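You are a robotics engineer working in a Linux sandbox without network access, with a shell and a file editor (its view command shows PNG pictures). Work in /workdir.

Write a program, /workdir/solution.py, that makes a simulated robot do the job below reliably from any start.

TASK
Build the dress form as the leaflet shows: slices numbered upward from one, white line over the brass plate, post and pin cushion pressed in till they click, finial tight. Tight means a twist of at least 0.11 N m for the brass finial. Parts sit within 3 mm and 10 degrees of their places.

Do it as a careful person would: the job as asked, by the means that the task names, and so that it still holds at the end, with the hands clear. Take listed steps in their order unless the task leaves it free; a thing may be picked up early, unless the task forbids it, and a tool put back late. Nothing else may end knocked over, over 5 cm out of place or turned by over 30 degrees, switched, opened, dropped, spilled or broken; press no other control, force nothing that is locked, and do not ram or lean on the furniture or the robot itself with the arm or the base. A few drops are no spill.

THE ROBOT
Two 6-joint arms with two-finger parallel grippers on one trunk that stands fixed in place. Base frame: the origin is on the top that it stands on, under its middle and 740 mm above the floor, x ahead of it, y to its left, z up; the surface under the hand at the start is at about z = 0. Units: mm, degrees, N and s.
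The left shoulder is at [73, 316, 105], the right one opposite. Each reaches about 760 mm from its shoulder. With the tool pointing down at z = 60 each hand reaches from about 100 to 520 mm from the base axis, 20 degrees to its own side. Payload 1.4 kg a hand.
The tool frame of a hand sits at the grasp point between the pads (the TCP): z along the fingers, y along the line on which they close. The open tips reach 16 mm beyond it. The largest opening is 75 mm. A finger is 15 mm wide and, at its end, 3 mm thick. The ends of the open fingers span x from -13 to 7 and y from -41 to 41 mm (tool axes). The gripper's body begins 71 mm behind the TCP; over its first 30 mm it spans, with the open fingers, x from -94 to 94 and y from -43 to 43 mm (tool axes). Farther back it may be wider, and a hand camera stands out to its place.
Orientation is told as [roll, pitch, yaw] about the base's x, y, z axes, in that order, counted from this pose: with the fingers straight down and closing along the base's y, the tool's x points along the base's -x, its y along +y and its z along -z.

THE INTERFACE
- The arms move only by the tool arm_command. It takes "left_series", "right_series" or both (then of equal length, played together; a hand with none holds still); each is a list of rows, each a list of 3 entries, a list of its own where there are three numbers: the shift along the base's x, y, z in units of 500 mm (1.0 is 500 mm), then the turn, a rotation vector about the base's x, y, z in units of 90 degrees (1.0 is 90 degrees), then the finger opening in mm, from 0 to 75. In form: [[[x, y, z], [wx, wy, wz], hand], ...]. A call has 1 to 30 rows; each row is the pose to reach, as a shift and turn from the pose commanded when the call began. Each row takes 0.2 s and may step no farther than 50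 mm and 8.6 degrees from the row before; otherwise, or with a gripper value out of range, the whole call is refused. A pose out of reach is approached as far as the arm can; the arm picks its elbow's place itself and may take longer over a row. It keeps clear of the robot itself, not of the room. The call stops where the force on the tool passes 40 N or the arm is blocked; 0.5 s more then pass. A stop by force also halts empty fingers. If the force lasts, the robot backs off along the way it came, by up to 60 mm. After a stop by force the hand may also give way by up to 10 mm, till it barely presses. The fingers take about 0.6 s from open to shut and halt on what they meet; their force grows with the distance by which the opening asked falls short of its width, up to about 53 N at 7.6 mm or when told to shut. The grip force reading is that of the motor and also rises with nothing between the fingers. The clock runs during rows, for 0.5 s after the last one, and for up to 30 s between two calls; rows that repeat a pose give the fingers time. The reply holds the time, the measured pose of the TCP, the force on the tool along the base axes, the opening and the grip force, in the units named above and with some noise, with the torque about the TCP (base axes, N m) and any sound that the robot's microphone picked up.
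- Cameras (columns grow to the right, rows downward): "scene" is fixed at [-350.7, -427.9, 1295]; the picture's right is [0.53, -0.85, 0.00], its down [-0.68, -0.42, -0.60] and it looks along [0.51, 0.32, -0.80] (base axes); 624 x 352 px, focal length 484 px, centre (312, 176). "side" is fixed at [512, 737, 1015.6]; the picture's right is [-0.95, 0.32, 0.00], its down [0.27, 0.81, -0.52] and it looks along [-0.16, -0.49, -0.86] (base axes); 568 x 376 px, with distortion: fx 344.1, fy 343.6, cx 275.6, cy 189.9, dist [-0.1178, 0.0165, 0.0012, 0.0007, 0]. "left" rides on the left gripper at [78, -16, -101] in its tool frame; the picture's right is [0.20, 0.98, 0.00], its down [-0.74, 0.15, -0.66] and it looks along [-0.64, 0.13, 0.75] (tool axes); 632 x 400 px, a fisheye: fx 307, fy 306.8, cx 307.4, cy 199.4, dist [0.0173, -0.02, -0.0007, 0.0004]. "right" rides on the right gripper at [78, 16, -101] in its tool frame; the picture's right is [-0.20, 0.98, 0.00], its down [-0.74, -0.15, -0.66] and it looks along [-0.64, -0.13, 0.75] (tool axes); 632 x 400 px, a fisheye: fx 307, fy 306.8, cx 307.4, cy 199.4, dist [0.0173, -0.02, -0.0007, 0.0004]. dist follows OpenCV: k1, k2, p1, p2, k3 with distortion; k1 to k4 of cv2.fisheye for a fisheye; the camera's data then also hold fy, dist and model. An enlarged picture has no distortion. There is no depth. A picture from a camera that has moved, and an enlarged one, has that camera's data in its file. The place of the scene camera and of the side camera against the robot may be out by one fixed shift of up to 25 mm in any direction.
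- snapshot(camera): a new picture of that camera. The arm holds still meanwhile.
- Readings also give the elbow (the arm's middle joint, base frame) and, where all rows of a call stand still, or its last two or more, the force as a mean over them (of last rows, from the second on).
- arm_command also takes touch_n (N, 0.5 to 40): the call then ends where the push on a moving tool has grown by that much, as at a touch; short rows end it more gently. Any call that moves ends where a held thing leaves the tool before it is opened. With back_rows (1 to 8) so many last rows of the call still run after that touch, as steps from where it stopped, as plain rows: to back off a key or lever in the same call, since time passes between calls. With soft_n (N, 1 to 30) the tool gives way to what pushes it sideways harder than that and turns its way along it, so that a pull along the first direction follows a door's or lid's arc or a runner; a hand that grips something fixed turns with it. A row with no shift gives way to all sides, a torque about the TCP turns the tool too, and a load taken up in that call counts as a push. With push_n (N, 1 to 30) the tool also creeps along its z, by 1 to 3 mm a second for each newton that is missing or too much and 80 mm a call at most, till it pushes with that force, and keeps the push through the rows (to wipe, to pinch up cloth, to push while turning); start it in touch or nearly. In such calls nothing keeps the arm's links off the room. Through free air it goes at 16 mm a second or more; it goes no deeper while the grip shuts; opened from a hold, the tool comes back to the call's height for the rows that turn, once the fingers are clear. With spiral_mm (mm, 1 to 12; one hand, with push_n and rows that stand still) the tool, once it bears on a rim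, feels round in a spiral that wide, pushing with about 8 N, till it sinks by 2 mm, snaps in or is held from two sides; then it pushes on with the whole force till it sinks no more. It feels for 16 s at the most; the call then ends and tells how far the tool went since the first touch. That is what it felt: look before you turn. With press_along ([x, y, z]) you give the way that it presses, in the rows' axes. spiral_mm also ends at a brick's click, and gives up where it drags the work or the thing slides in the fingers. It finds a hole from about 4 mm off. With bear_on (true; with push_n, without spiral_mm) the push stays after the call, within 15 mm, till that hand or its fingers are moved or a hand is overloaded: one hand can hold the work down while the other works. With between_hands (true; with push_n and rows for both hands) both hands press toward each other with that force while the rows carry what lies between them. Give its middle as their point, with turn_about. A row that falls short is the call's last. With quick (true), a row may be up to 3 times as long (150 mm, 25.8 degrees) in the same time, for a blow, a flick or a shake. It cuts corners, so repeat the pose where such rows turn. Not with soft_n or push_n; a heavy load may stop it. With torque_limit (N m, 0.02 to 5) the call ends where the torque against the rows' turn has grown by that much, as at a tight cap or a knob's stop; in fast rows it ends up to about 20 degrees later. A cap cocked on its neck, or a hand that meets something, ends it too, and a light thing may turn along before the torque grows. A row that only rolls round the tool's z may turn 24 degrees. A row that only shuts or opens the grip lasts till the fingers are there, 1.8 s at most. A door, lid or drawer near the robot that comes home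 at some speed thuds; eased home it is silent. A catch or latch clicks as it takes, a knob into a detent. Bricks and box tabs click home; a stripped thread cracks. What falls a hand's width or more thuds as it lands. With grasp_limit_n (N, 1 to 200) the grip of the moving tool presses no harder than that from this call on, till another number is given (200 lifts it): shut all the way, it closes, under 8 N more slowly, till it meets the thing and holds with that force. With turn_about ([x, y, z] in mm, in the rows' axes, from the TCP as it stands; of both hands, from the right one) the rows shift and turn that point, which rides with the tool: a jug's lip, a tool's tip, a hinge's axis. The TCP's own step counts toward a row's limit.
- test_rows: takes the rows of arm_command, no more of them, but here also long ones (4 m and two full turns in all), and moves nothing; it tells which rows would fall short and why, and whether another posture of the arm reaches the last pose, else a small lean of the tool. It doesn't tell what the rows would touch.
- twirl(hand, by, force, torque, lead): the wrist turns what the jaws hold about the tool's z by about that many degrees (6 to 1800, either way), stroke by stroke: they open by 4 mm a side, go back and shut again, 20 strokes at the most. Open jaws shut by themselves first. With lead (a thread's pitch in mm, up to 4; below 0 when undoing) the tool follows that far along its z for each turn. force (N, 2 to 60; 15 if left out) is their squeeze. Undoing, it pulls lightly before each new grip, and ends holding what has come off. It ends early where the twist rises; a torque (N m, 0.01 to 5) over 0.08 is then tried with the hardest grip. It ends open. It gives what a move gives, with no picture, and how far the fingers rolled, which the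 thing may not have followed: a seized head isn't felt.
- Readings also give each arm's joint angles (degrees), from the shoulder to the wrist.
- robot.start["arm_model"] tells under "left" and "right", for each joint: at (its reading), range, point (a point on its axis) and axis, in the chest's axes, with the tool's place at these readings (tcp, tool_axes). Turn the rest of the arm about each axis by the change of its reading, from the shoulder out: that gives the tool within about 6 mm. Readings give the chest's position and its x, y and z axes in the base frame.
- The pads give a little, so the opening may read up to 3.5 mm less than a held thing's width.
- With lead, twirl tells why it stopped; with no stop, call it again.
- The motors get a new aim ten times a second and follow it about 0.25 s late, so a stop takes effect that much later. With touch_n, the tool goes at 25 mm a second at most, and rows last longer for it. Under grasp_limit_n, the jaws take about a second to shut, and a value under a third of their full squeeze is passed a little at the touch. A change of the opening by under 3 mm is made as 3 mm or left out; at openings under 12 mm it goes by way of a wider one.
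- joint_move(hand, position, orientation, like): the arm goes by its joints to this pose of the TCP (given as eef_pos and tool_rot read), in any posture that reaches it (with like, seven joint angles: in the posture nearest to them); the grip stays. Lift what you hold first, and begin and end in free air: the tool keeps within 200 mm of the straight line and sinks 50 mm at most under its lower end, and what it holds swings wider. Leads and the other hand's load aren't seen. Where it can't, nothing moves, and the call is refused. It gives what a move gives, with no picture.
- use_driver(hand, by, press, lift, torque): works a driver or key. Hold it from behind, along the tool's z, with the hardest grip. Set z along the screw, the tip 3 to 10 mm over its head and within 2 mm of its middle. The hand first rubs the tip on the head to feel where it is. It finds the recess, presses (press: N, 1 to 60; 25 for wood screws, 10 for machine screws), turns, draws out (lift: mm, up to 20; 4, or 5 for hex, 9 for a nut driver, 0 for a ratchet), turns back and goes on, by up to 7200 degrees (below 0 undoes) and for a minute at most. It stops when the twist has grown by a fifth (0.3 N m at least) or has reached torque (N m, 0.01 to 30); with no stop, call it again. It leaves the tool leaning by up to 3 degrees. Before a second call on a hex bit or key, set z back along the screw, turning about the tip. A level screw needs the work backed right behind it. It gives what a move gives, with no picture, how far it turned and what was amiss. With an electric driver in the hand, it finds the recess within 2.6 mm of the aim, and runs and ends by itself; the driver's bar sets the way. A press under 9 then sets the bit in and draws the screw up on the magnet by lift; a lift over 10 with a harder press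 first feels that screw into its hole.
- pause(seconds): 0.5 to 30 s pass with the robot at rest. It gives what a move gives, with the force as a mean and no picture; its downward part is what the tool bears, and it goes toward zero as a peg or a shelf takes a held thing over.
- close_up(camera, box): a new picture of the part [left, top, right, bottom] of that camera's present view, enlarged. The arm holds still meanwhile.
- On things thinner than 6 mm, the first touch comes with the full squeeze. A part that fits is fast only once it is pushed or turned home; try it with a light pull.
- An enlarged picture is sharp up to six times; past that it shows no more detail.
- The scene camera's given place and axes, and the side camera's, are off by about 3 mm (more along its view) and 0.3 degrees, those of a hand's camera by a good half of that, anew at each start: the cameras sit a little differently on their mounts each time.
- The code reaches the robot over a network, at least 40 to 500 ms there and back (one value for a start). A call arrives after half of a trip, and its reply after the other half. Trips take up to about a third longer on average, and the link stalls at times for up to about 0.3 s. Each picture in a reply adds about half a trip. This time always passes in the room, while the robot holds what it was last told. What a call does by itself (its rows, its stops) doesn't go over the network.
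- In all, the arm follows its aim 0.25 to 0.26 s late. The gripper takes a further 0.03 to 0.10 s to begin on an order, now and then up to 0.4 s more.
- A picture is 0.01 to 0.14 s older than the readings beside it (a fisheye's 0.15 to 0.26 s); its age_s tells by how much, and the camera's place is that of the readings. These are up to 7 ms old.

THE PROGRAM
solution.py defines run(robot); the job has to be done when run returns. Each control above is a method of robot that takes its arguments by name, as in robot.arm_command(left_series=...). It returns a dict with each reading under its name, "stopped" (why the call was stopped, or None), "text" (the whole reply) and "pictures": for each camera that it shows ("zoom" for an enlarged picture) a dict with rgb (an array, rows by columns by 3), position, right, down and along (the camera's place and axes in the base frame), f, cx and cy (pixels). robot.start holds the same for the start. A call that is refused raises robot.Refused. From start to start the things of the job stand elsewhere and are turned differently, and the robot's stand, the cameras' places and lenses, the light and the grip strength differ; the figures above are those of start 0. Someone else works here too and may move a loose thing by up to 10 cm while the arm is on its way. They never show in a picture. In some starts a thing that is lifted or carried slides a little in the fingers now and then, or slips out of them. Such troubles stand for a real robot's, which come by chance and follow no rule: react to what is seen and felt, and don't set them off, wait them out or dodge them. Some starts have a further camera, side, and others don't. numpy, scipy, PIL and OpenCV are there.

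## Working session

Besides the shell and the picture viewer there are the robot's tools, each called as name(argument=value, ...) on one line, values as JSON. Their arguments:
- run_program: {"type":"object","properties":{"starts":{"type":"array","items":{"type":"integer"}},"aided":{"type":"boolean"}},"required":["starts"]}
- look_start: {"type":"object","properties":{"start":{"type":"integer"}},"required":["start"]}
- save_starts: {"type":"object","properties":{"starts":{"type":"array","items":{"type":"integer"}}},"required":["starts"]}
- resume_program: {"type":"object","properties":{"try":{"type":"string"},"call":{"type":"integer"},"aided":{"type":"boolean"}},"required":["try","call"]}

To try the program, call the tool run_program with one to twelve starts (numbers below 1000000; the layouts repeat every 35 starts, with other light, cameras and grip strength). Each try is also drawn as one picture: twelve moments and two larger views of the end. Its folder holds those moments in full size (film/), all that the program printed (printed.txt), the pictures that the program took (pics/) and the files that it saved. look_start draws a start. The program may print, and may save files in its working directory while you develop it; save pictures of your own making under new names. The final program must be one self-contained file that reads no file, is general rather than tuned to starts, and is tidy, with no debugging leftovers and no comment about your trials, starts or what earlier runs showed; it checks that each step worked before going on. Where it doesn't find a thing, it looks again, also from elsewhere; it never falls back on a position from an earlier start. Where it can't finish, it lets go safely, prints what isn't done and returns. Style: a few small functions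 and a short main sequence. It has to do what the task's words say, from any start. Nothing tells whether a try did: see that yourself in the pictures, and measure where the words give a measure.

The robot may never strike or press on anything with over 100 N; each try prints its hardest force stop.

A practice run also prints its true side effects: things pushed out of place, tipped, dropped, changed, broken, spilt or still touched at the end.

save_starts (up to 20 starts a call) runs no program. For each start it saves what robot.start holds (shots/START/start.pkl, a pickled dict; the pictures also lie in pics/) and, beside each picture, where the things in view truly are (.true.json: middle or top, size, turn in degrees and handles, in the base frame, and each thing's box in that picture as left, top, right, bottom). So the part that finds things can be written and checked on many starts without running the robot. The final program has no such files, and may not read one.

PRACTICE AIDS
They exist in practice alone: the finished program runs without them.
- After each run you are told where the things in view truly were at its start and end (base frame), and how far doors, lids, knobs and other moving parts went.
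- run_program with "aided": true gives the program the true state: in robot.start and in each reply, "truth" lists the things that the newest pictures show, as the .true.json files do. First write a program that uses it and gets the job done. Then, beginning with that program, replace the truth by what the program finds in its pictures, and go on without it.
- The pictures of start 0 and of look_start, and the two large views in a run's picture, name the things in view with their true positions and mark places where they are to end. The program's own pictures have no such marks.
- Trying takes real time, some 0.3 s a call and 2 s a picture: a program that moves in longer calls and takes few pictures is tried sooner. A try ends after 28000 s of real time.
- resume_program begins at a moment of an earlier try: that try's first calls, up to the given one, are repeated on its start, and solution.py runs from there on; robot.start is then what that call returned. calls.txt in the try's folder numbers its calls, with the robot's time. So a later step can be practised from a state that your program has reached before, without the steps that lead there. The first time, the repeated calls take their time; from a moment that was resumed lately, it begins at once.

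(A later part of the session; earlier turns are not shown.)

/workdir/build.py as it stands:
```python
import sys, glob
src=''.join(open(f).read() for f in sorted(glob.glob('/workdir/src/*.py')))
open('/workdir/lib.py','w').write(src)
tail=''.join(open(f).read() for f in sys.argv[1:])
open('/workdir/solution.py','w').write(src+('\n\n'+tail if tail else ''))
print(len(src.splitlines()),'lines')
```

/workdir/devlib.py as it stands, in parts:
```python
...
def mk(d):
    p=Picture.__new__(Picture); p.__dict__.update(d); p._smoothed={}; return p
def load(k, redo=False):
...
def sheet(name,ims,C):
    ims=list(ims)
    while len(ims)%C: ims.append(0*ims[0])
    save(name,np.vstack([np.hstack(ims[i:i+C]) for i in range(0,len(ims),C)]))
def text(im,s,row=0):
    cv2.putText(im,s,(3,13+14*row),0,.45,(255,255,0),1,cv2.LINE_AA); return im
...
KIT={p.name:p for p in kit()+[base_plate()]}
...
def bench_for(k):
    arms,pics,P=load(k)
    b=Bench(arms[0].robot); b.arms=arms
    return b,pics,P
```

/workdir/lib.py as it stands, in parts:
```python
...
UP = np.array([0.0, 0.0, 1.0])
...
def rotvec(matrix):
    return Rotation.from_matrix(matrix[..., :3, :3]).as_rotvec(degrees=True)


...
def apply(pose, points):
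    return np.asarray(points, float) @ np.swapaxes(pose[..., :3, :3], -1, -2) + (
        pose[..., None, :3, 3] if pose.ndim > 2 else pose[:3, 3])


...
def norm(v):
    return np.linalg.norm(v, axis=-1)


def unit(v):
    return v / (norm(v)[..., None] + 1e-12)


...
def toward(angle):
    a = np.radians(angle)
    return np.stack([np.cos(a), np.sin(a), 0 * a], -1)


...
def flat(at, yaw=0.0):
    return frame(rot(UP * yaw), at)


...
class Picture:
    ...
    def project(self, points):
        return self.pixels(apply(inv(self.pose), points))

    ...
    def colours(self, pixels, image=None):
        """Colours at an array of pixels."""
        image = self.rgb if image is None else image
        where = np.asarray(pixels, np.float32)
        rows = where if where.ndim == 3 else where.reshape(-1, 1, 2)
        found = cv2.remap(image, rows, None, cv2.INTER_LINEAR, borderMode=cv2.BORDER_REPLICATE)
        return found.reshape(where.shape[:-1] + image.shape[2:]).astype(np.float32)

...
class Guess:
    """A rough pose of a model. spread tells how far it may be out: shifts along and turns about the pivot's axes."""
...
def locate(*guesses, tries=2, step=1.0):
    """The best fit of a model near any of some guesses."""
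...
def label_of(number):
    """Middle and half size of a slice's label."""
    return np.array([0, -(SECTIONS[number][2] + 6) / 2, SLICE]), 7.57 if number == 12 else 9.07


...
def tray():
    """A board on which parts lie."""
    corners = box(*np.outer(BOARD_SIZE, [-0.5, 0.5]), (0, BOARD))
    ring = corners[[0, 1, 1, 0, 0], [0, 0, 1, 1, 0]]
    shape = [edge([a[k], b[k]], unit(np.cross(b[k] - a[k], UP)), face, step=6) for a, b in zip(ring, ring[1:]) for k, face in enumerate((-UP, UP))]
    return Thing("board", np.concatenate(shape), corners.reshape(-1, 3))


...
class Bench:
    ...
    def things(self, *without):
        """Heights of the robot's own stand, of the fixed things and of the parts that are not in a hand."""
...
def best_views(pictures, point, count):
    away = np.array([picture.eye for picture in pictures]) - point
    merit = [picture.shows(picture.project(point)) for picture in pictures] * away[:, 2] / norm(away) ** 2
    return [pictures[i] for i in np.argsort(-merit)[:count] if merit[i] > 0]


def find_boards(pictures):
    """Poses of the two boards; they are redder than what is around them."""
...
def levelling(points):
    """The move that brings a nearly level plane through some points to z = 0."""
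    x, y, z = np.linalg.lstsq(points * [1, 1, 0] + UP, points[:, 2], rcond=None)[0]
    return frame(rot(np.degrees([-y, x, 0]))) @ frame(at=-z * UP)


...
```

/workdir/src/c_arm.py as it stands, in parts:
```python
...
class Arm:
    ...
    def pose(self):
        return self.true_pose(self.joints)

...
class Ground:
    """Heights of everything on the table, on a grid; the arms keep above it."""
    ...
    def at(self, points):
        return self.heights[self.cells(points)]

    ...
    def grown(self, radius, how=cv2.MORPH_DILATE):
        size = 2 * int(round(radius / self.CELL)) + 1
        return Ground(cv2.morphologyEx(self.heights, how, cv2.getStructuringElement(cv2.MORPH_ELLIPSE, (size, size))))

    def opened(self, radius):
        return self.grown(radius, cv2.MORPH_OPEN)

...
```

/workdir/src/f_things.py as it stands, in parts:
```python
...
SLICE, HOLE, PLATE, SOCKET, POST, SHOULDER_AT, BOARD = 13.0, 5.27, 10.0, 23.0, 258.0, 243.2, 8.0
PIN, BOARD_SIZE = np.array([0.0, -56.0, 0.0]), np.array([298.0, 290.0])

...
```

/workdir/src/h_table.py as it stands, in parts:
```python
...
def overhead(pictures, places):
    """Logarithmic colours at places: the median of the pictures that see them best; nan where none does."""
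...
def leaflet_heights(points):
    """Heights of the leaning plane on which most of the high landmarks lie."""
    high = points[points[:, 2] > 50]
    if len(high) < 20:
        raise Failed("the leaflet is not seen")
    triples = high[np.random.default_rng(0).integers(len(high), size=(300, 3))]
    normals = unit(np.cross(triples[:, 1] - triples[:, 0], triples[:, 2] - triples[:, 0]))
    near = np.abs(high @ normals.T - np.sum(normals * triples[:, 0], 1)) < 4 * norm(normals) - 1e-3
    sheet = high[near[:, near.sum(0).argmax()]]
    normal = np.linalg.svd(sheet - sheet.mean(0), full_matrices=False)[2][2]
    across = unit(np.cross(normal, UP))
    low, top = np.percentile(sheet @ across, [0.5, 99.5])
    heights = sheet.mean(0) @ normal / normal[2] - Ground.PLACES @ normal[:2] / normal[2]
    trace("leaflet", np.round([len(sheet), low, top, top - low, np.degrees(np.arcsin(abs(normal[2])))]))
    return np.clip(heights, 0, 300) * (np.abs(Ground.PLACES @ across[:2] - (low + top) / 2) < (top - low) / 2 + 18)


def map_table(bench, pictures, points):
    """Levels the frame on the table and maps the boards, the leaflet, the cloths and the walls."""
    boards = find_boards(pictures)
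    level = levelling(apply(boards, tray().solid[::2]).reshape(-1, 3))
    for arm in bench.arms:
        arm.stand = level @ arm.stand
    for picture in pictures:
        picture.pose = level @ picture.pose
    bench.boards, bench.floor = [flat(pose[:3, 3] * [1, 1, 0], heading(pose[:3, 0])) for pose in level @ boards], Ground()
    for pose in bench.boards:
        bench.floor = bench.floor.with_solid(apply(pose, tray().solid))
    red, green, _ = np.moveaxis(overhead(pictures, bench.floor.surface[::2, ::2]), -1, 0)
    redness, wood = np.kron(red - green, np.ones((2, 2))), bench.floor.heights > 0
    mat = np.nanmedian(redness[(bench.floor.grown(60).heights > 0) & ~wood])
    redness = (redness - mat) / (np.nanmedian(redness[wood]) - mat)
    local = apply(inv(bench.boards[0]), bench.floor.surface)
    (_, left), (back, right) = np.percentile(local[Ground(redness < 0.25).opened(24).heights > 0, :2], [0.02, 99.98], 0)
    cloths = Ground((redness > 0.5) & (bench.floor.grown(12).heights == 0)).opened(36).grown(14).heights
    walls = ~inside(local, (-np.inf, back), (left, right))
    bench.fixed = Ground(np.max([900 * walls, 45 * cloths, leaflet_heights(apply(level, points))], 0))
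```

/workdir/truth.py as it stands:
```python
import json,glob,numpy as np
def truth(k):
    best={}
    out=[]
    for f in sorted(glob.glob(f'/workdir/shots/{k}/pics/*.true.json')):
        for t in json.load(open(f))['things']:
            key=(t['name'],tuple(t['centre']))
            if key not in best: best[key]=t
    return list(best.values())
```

View /workdir/v/a.png

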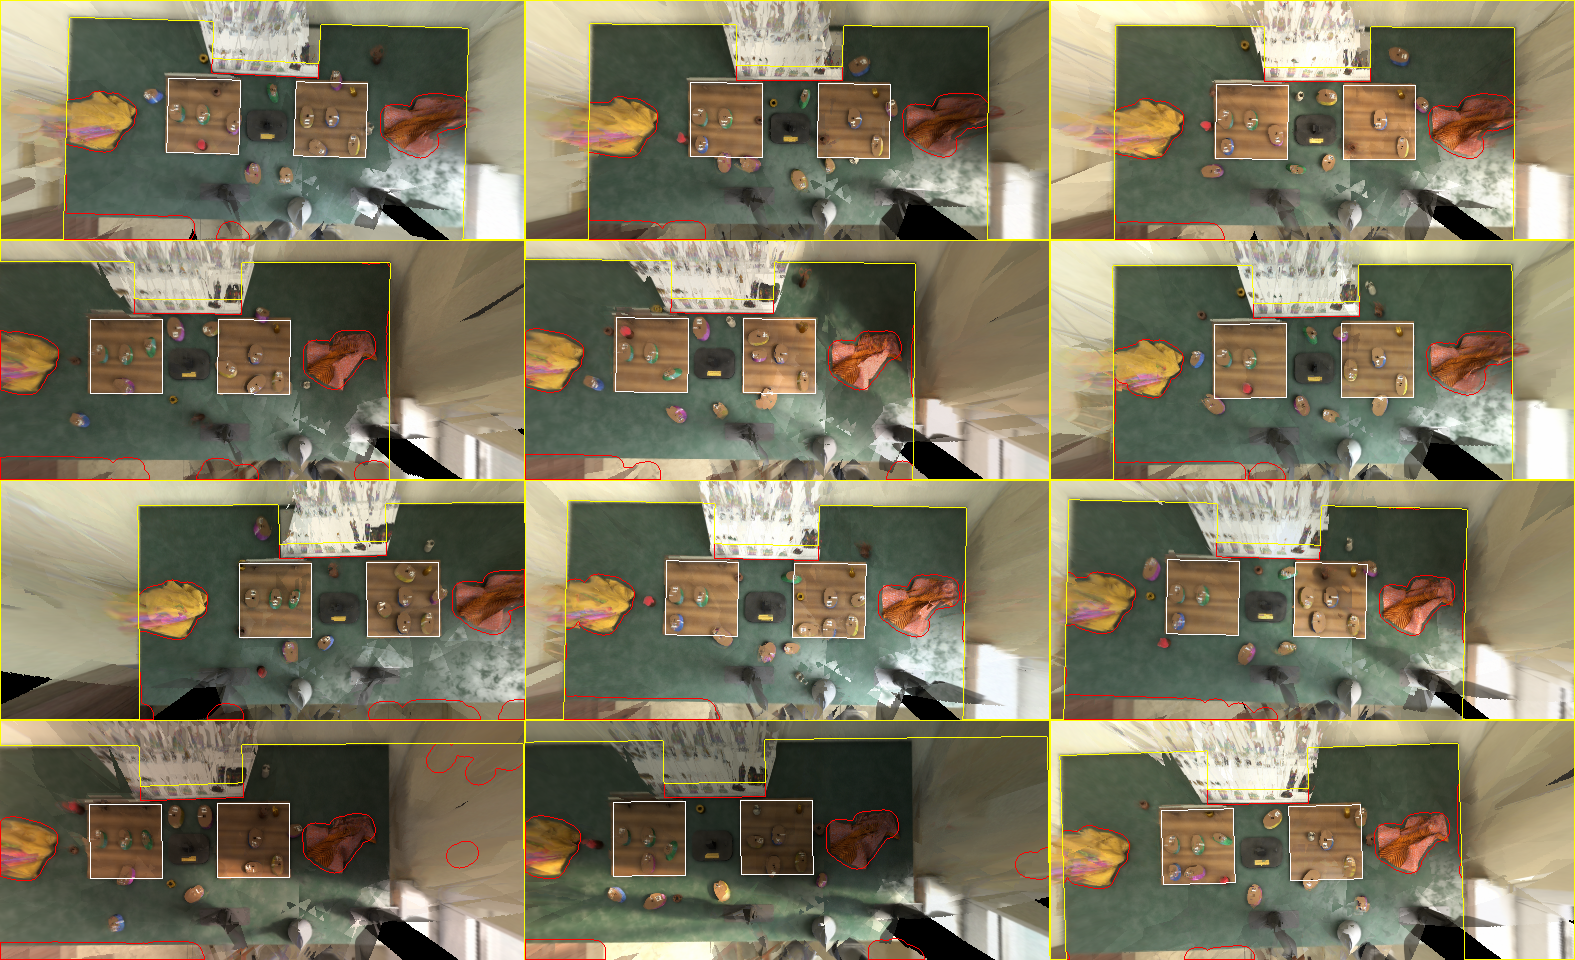

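```bash
cd /workdir && export OMP_NUM_THREADS=1 OPENBLAS_NUM_THREADS=1 && cat > t_b.py <<'E'
from devlib import *
lib.trace=lambda *a,**k:None
for k in (0,4,7,12,16):
    b,pics,P=bench_for(k); B=find_boards(pics); row=[]
    for size in ((296,290),(298,290),(300,290),(302,290),(300,288),(300,292)):
        lib.BOARD_SIZE=np.array(size,float); t=tray()
        f=[locate(Guess(t,p,best_views(pics,p[:3,3],12),(2,2,2,1,1,1))) for p in B]
        L=levelling(apply(np.array([x.pose for x in f]),t.solid[::2]).reshape(-1,3))
        row.append(f"{size} {f[0].score+f[1].score:.2f} {rotvec(L)[1]:.2f} {apply(L,[350,150,0])[2]:.1f}")
    lib.BOARD_SIZE=np.array([298,290.])
    print(k,' | '.join(row))
E
python3 t_b.py
```

```text
0 (296, 290) 0.92 -0.71 1.0 | (298, 290) 0.99 -0.69 1.2 | (300, 290) 1.02 -0.88 1.4 | (302, 290) 0.91 -1.08 1.7 | (300, 288) 0.92 -0.95 0.7 | (300, 292) 0.95 -0.81 2.3
4 (296, 290) 1.04 -0.43 -2.8 | (298, 290) 1.15 -0.75 -2.0 | (300, 290) 1.14 -0.92 -1.8 | (302, 290) 0.99 -0.94 -1.7 | (300, 288) 1.06 -0.91 -2.5 | (300, 292) 1.05 -0.89 -1.1
7 (296, 290) 0.94 -0.68 1.5 | (298, 290) 0.99 -0.65 1.4 | (300, 290) 1.02 -0.85 1.7 | (302, 290) 0.95 -1.09 1.8 | (300, 288) 0.96 -0.93 1.0 | (300, 292) 0.95 -0.76 1.8
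12 (296, 290) 0.89 -0.27 0.3 | (298, 290) 1.02 -0.55 0.8 | (300, 290) 1.02 -0.88 1.2 | (302, 290) 0.90 -1.02 1.4 | (300, 288) 0.96 -1.00 0.5 | (300, 292) 0.95 -0.77 1.6
16 (296, 290) 0.92 -0.73 -0.4 | (298, 290) 1.03 -0.65 -0.9 | (300, 290) 1.06 -0.88 -0.3 | (302, 290) 0.94 -1.09 0.0 | (300, 288) 0.99 -0.93 -0.4 | (300, 292) 1.01 -0.83 -0.4
```

```bash
cd /workdir && export OMP_NUM_THREADS=1 OPENBLAS_NUM_THREADS=1 && python3 - <<'E'
s=open('src/f_things.py').read().replace("[298.0, 290.0]","[300.0, 290.0]"); open('src/f_things.py','w').write(s)
s=open('src/h_table.py').read()
s=s.replace("""    (_, left), (back, right) = np.percentile(local[Ground(redness < 0.25).opened(24).heights > 0, :2], [0.02, 99.98], 0)
""","""    regions, _ = ndimage.label(Ground(redness < 0.25).opened(16).heights)
    (_, left), (back, right) = np.percentile(local[regions == 1 + np.bincount(regions.ravel())[1:].argmax(), :2], [0.02, 99.98], 0)
""")
s=s.replace("low, top = np.percentile(sheet @ across, [0.5, 99.5])","low, top = np.percentile(sheet @ across, [0, 100])")
open('src/h_table.py','w').write(s)
E
python3 build.py && cat >> devlib.py <<'E'
def mapped(k,redo=False):
    b,pics,P=bench_for(k); f=f'/workdir/data/map{k}.pkl'
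    if redo or not os.path.exists(f):
        map_table(b,pics,P); pickle.dump((b.arms[0].stand,b.boards,b.floor.heights,b.fixed.heights),open(f,'wb'))
    else:
        L,b.boards,fl,fx=pickle.load(open(f,'rb')); b.floor,b.fixed=Ground(fl),Ground(fx)
        for a in b.arms: a.stand=L
        for p in pics: p.pose=L@p.pose
    return b,pics
STARTS=(0,2,4,5,7,8,9,12,13,16,17,18)
E
cat > t_s.py <<'E'
from devlib import *
import time
ims=[]
for k in STARTS:
    b,pics=mapped(k,True); t=time.time()
    G=b.floor.surface+10*UP
    im=np.nan_to_num(overhead(pics,G),nan=4)
    pickle.dump(im,open(f'/tmp/oh{k}.pkl','wb'))
E
python3 t_s.py | grep leaflet; cat > t_s2.py <<'E'
from devlib import *
ims=[]
for k in (0,5,9,16,17,18):
    b,pics=mapped(k); im=pickle.load(open(f'/tmp/oh{k}.pkl','rb'))
    r,g,bl=np.moveaxis(im,-1,0)
    f=np.dstack([0.45*(g-4.3),r-g,g-bl]); u=np.clip(128+100*f,0,255).astype(np.uint8)
    c=norm(u.astype(np.float32)-cv2.medianBlur(u,41))/100
    c=cv2.GaussianBlur(c,None,3)
    out=np.dstack([c*600]*3); out[b.fixed.heights>0]*=.3
    m=int((np.mean([B[1,3] for B in b.boards])+900)/2)
    ims.append(out[50:430,m-290:m+290][::-1,::-1])
sheet('a',ims,3)
E
python3 t_s2.py
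```

```text
1755 lines
   leaflet [ 489. -377.   37.  413.   30.] 
   leaflet [444. -57. 346. 403.  30.] 
   leaflet [ 358. -332.   73.  405.   30.] 
   leaflet [295. 254. 656. 402.  30.] 
   leaflet [ 261. -621. -218.  403.   30.] 
   leaflet [441. -35. 366. 401.  30.] 
   leaflet [421. -55. 355. 410.  30.] 
   leaflet [ 428. -440.  -49.  391.   30.] 
   leaflet [ 384. -540. -145.  395.   30.] 
   leaflet [ 247. -606. -221.  386.   30.] 
   leaflet [256. 249. 652. 403.  31.] 
   leaflet [ 237. -561. -171.  390.   30.] 
```

View /workdir/v/a.png

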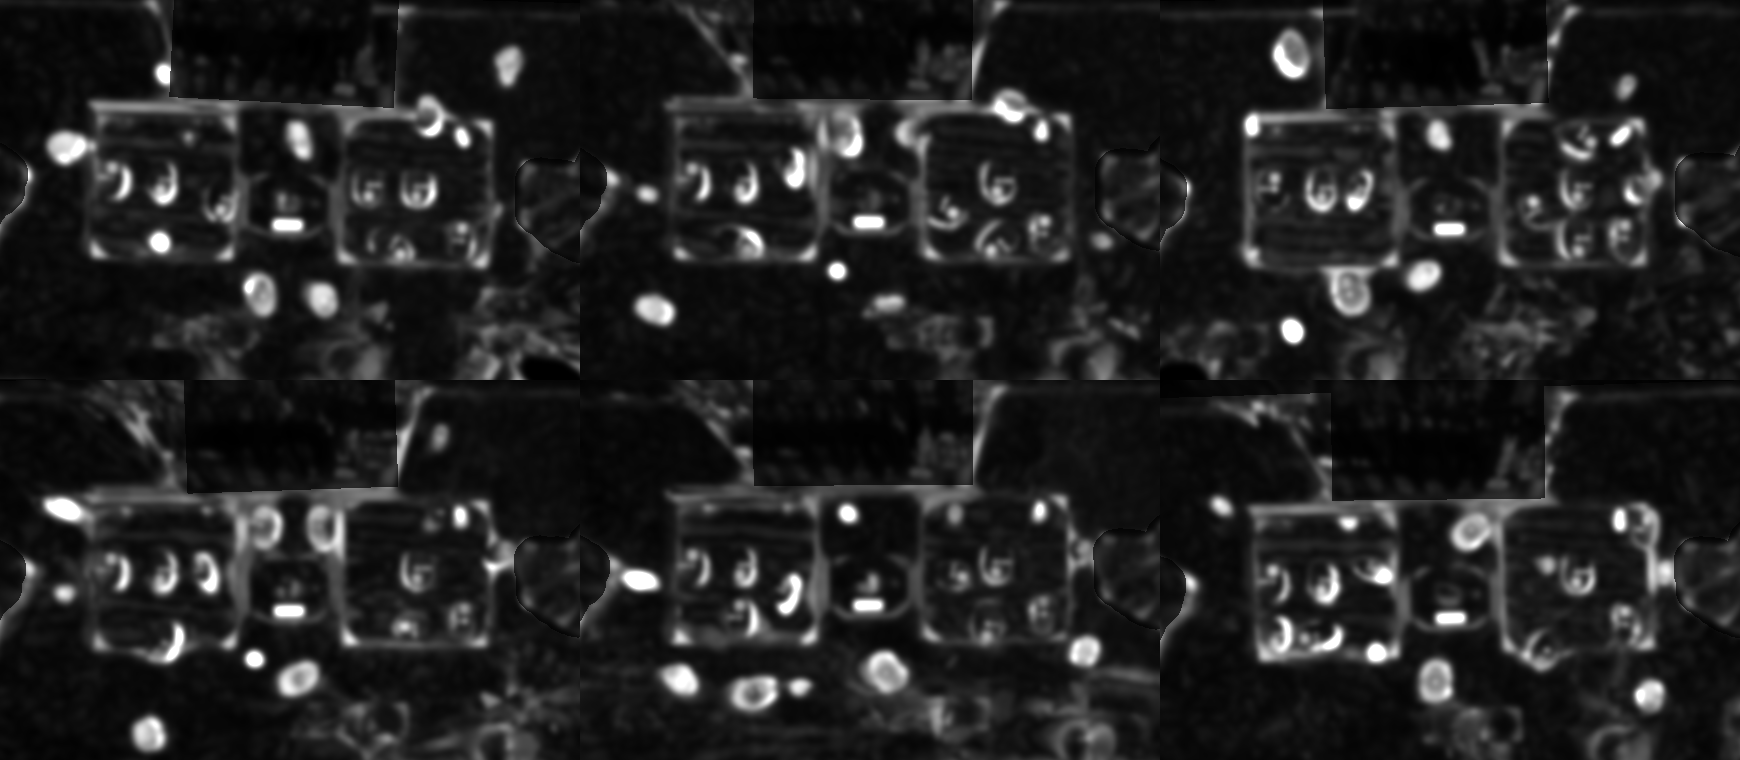

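```bash
cd /workdir && export OMP_NUM_THREADS=1 OPENBLAS_NUM_THREADS=1 && cat >> devlib.py <<'E'
def true_parts(k):
    """name -> (middle, truth entry) in the calibrated frame"""
    s=pickle.load(open('/workdir/data/gauge.pkl','rb'))[k]; out={}
    for t in truth(k):
        c=np.array(t['centre'],float); w=(c[0]+1j*c[1])*s[0]+s[1]
        if 'slice' in t['name']:
            cands=[n for n in range(1,13) if ['blue','pink','yellow','green'][(n-1)%4] in t['name']]
            n='slice %d'%min(cands,key=lambda n: abs(np.ptp(KIT[f'slice {n}'].solid[:,1])-t['size'][0])+abs(np.ptp(KIT[f'slice {n}'].solid[:,0])-t['size'][1]))
        else: n=next((m for m in ('neck ring','collar','stem','neck','cushion','finial','post') if m in t['name']),t['name'])
        out[n]=(np.array([w.real,w.imag,c[2]]),dict(t,yaw=t['yaw']+np.degrees(np.angle(s[0]))))
    return out
E
cat > t_z.py <<'E'
from devlib import *
out={}
for k in STARTS:
    b,pics=mapped(k); rows=[]
    G=pickle.load(open('data/gauge.pkl','rb'))
    for n,(c,t) in true_parts(k).items() if not isinstance(G[k],tuple) else []: pass
    T=[t for t in truth(k) if 'slice' in t['name'] and t['tilt']<=1]
    for t in T:
        c=np.array(t['centre']); 
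        cands=[n for n in range(1,13) if ['blue','pink','yellow','green'][(n-1)%4] in t['name']]
        n=min(cands,key=lambda n: abs(np.ptp(KIT[f'slice {n}'].solid[:,1])-t['size'][0])+abs(np.ptp(KIT[f'slice {n}'].solid[:,0])-t['size'][1]))
        m=KIT[f'slice {n}']; pose=flat((c[0],c[1],t['foot_top_z'][0]),t['yaw']-90)
        f=locate(Guess(m,pose,best_views(pics,c,5),(10,10,2,.1,.1,3)),step=2.0)
        f=locate(Guess(m,f.pose,best_views(pics,c,5),(2,2,3,.1,.1,3)))
        if f.score>.4: rows.append([*f.pose[:2,3],f.pose[2,3]-t['foot_top_z'][0],f.score,*c[:2]])
    R=np.array(rows); A=np.c_[np.ones(len(R)),(R[:,:2]-R[:,:2].mean(0))/1000]
    co=np.linalg.lstsq(A,R[:,2],rcond=None)[0]
    a=R[:,4]+1j*R[:,5]; bb=R[:,0]+1j*R[:,1]; s=np.linalg.lstsq(np.c_[a,np.ones(len(a))],bb,rcond=None)[0]
    out[k]=s
    print(k,len(R),len(T),'plane',co,'res',(R[:,2]-A@co).std().round(2),'score',R[:,3].mean().round(2),R[:,3].min().round(2),'scale',abs(s[0]).round(4))
pickle.dump(out,open('data/gauge.pkl','wb'))
E
python3 t_z.py; cat > t_s.py <<'E'
from devlib import *
import time
for k in STARTS:
    b,pics=mapped(k)
    pickle.dump([np.nan_to_num(overhead(pics,b.floor.surface+h*UP),nan=4).astype(np.float32) for h in (10,18,28)],open(f'/tmp/oh{k}.pkl','wb'))
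E
time python3 t_s.py
```

```text
0 12 12 plane [ 0.49 -1.88 -1.15] res 0.33 score 0.58 0.52 scale 0.9956
2 8 8 plane [ 0.76 -0.29 -0.55] res 0.25 score 0.62 0.58 scale 0.9945
4 11 11 plane [ 0.87  1.64 -0.1 ] res 0.33 score 0.7 0.65 scale 0.9972
5 10 10 plane [ 0.76 -0.52  1.22] res 0.37 score 0.49 0.44 scale 0.9961
7 11 11 plane [ 0.68 -1.5  -0.38] res 0.19 score 0.69 0.6 scale 0.996
8 9 9 plane [ 0.75  2.23 -0.07] res 0.26 score 0.66 0.62 scale 0.9937
9 12 12 plane [ 0.88 -0.45 -0.49] res 0.19 score 0.67 0.63 scale 0.9961
12 10 10 plane [ 0.88  1.16 -0.26] res 0.2 score 0.63 0.57 scale 0.9942
13 10 10 plane [ 1.04 -2.65  1.  ] res 0.45 score 0.5 0.42 scale 0.9925
16 11 11 plane [1.26 0.46 0.29] res 0.19 score 0.68 0.6 scale 0.9951
17 11 11 plane [  0.26 -13.57  -4.08] res 0.38 score 0.67 0.59 scale 0.9934
18 10 12 plane [ 1.09  1.95 -1.61] res 0.25 score 0.71 0.66 scale 0.9982
real	2m42.626s
user	2m20.735s
sys	0m15.869s
```

```bash
cd /workdir && export OMP_NUM_THREADS=1 OPENBLAS_NUM_THREADS=1 && cat > t_s2.py <<'E'
from devlib import *
import sys
def isolation(image, radius):
    centre = cv2.GaussianBlur(image, None, radius / 5 / Ground.CELL)
    around = np.rint(toward(np.arange(0, 360, 30.0))[:, :2] * radius / Ground.CELL).astype(int)
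    return np.sort([norm(centre - np.roll(centre, offset, (0, 1))) for offset in around], 0)[1]
ims=[]
for k in STARTS:
    b,pics=mapped(k); L=pickle.load(open(f'/tmp/oh{k}.pkl','rb'))
    F=[np.dstack([0.6*g,r-g,g-bl]) for r,g,bl in (np.moveaxis(im,-1,0) for im in L)]
    c=np.max([isolation(f,r) for f in F for r in (11,28)],0)
    c[b.things().opened(0).heights>60]=0; c[b.fixed.heights>30]=0; c[Ground.PLACES[...,0]<20]=0
    pk=np.argwhere((c==ndimage.maximum_filter(c,17))&(c>0.05)); pk=pk[np.argsort(-c[tuple(pk.T)])]
    XY=Ground.PLACES[tuple(pk.T)]; T=true_parts(k); row=[]
    for n,(m,t) in T.items():
        d=norm(XY-m[:2]); i=np.flatnonzero(d<(28 if 'slice' in n else 14))
        row.append((i[0] if len(i) else 99,n,round(d[i[0]]) if len(i) else -1, round(float(c[tuple(pk[i[0]])]),2) if len(i) else 0))
    print(k,len(pk),(c[tuple(pk.T)]>.15).sum(),[(int(r[0]),)+r[1:] for r in sorted(row)[-4:]], 'round off',[r[2] for r in row if 'slice' not in r[1]])
    out=np.dstack([c*500]*3); m=int((np.mean([B[1,3] for B in b.boards])+900)/2)
    ims.append(out[50:430,m-290:m+290][::-1,::-1])
sheet('a',[ims[i] for i in (0,3,6,9,10,11)],3)
E
python3 t_s2.py
```

```text
0 249 120 [(22, 'neck ring', 2, 0.37), (34, 'slice 6', 28, 0.33), (36, 'slice 5', 13, 0.32), (39, 'slice 8', 23, 0.29)] round off [1, 5, 3, 2]
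2 270 127 [(27, 'slice 4', 4, 0.37), (31, 'slice 7', 3, 0.35), (35, 'slice 1', 23, 0.32), (44, 'slice 8', 3, 0.29)] round off [1, 3, 5, 2]
4 268 125 [(28, 'slice 10', 14, 0.36), (29, 'slice 1', 23, 0.33), (49, 'neck ring', 13, 0.28), (99, 'collar', -1, 0)] round off [-1, 2, 1, 13]
5 236 98 [(25, 'slice 5', 12, 0.33), (28, 'slice 12', 26, 0.32), (30, 'slice 8', 8, 0.3), (99, 'slice 6', -1, 0)] round off [1, 4, 2, 5]
7 273 130 [(29, 'slice 4', 25, 0.34), (33, 'slice 8', 23, 0.31), (35, 'slice 5', 8, 0.3), (37, 'neck ring', 3, 0.29)] round off [1, 7, 3, 3]
8 261 125 [(29, 'slice 8', 2, 0.34), (32, 'stem', 9, 0.32), (33, 'neck', 1, 0.32), (99, 'collar', -1, 0)] round off [-1, 9, 1, 5]
9 268 119 [(20, 'slice 6', 4, 0.44), (23, 'neck', 0, 0.42), (24, 'stem', 1, 0.42), (26, 'slice 10', 5, 0.4)] round off [2, 1, 0, 2]
12 136 75 [(99, 'slice 4', -1, 0), (99, 'slice 7', -1, 0), (99, 'slice 9', -1, 0), (99, 'stem', -1, 0)] round off [-1, -1, -1, 4]
13 256 113 [(25, 'slice 2', 17, 0.35), (26, 'slice 4', 27, 0.34), (27, 'slice 8', 3, 0.33), (38, 'slice 7', 19, 0.3)] round off [1, 5, 3, 8]
16 256 121 [(25, 'neck ring', 5, 0.35), (31, 'neck', 2, 0.33), (34, 'slice 5', 24, 0.32), (35, 'slice 8', 23, 0.31)] round off [2, 5, 2, 5]
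17 314 126 [(23, 'neck ring', 3, 0.38), (24, 'slice 5', 5, 0.37), (30, 'slice 2', 17, 0.34), (99, 'post', -1, 0)] round off [5, 3, 2, 3, -1]
18 249 128 [(25, 'slice 8', 3, 0.39), (26, 'slice 4', 2, 0.37), (29, 'neck ring', 5, 0.36), (99, 'slice 12', -1, 0)] round off [13, 1, 2, 5]
```

View /workdir/v/a.png

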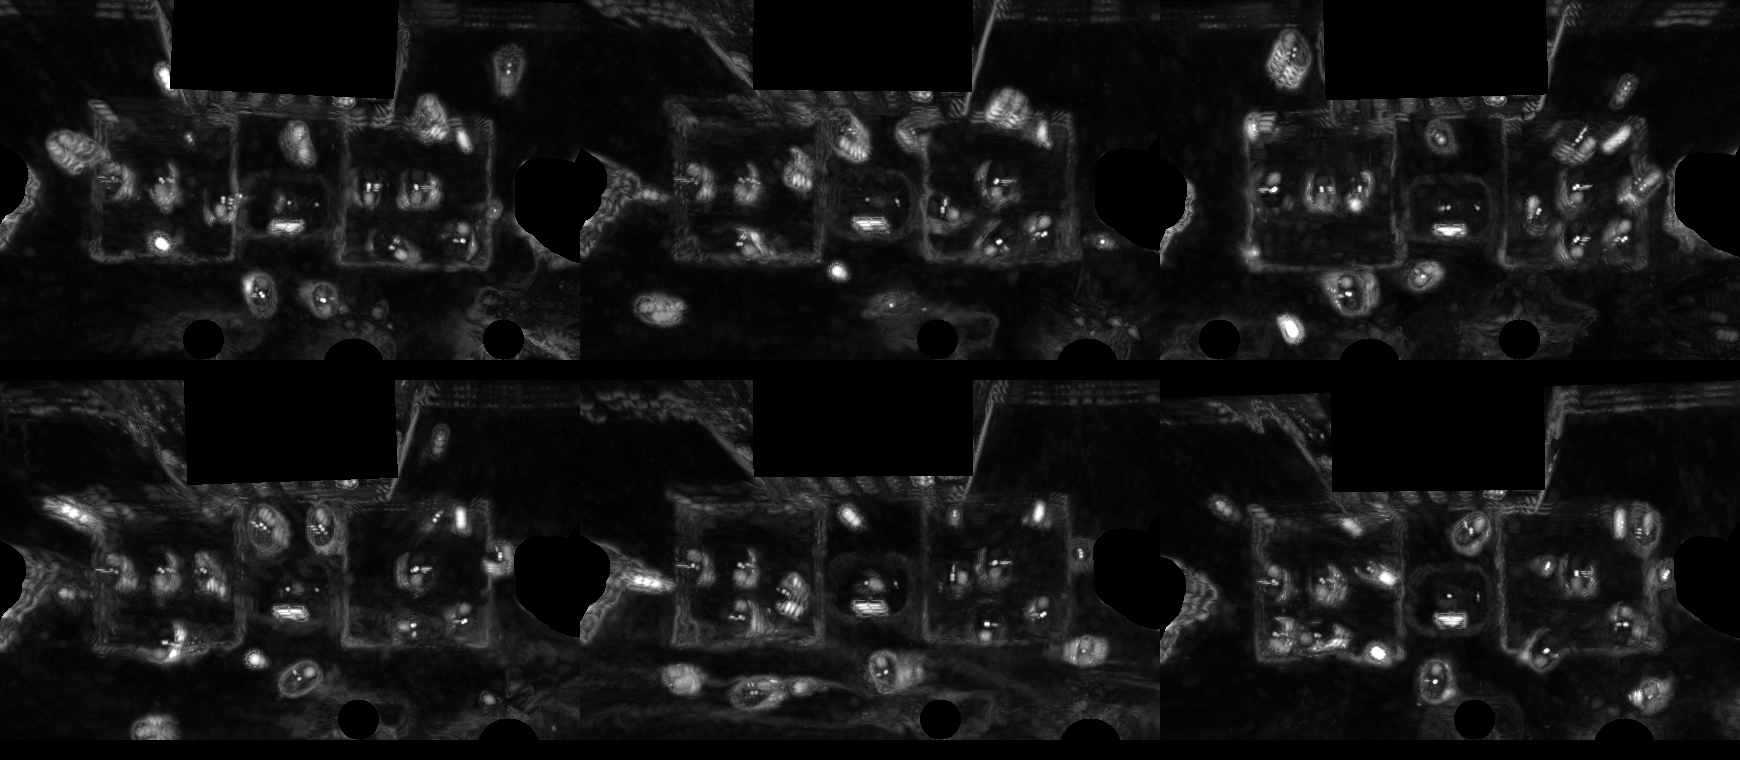

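```bash
cd /workdir && export OMP_NUM_THREADS=1 OPENBLAS_NUM_THREADS=1 && python3 - <<'E'
from devlib import *
ims=[]
for k in (4,8,12,17):
    b,pics=mapped(k); im=np.exp(pickle.load(open(f'/tmp/oh{k}.pkl','rb'))[0])-25
    T=true_parts(k); print(k,T['collar'][0],b.fixed.at(T['collar'][0]))
    for g,c in ((b.floor.heights>0,(255,255,255)),(b.fixed.heights>0,(255,0,0)),(b.fixed.heights>800,(255,255,0))):
        im[g&~ndimage.binary_erosion(g)]=c
    ims.append(im[20:440,100:900][::-1,::-1])
sheet('a',ims,2)
E
```

```text
4 [644.26 413.8    5.  ] 0.0
8 [616.94 427.57   5.  ] 0.0
12 [366.96  97.11  13.  ] 900.0
17 [475.4  489.87   5.  ] 0.0
```

View /workdir/v/a.png

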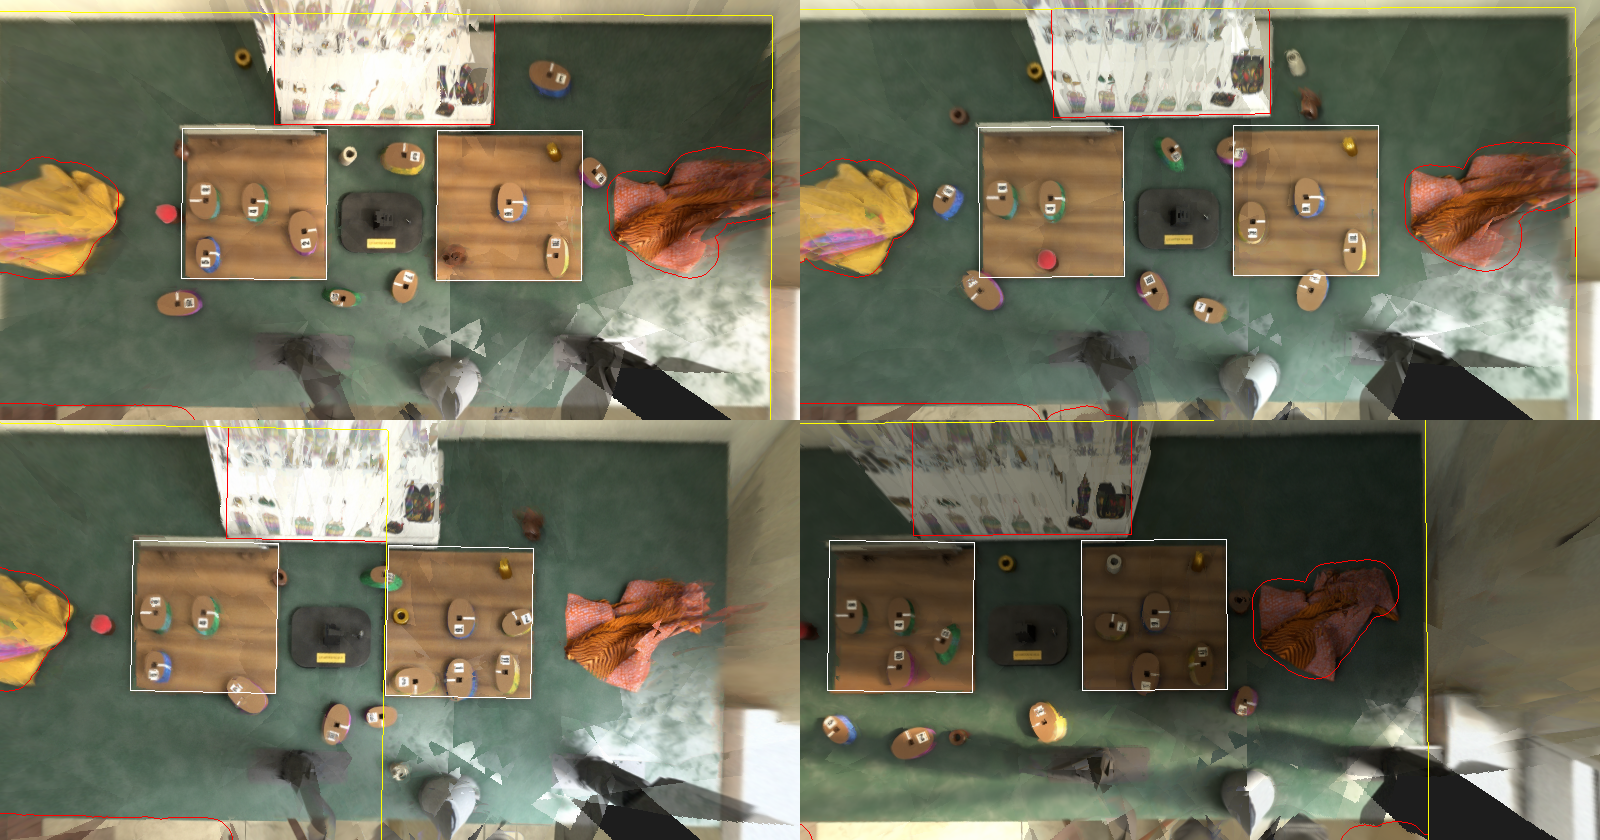

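```bash
cd /workdir && export OMP_NUM_THREADS=1 OPENBLAS_NUM_THREADS=1 && python3 - <<'E'
s=open('src/h_table.py').read()
s=s.replace("""    regions, _ = ndimage.label(Ground(redness < 0.25).opened(16).heights)
    (_, left), (back, right) = np.percentile(local[regions == 1 + np.bincount(regions.ravel())[1:].argmax(), :2], [0.02, 99.98], 0)
""","""    regions, _ = ndimage.label(Ground(redness < 0.25).opened(16).heights + bench.floor.grown(130).heights)
    (_, left), (back, right) = np.percentile(local[regions == regions[wood][0], :2], [0.02, 99.98], 0)
""").replace("(-np.inf, back), (left, right))","(-np.inf, back - 12), (left + 12, right - 12))")
open('src/h_table.py','w').write(s)
E
python3 build.py; python3 - <<'E'
from devlib import *
C=pickle.load(open('runs/009_start0/close.pkl','rb'))
T=true_parts(0); ims=[]; out={}
for n in range(1,13):
    m=KIT[f'slice {n}']; c,t=T[m.name]; best=[]
    for d in C[f's{n}']:
        p=mk(d)
        f=locate(Guess(m,flat((c[0],c[1],t['foot_top_z'][0]),t['yaw']-90),[p],(6,6,3,1,1,3)),step=1.5)
        f=locate(Guess(m,f.pose,[p],(2,2,3,2,2,3)))
        mid,half=label_of(n)
        g=np.linspace(-1,1,120)*half
        G=mid+np.stack([*np.meshgrid(g,g,indexing='ij'),np.zeros((120,120))],-1)
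        im=p.colours(p.project(apply(f.pose,G)))
        best.append((f.score*(-unit(f.pose[:3,3]-p.eye)[2]),im))
    best.sort(key=lambda x:-x[0]); out[n]=best[0][1]
    ims.append(text(best[0][1].astype(np.uint8).copy(),f'{best[0][0]:.2f}'))
pickle.dump(out,open('data/labels.pkl','wb'))
sheet('a',ims,12)
E
```

```text
1755 lines
```

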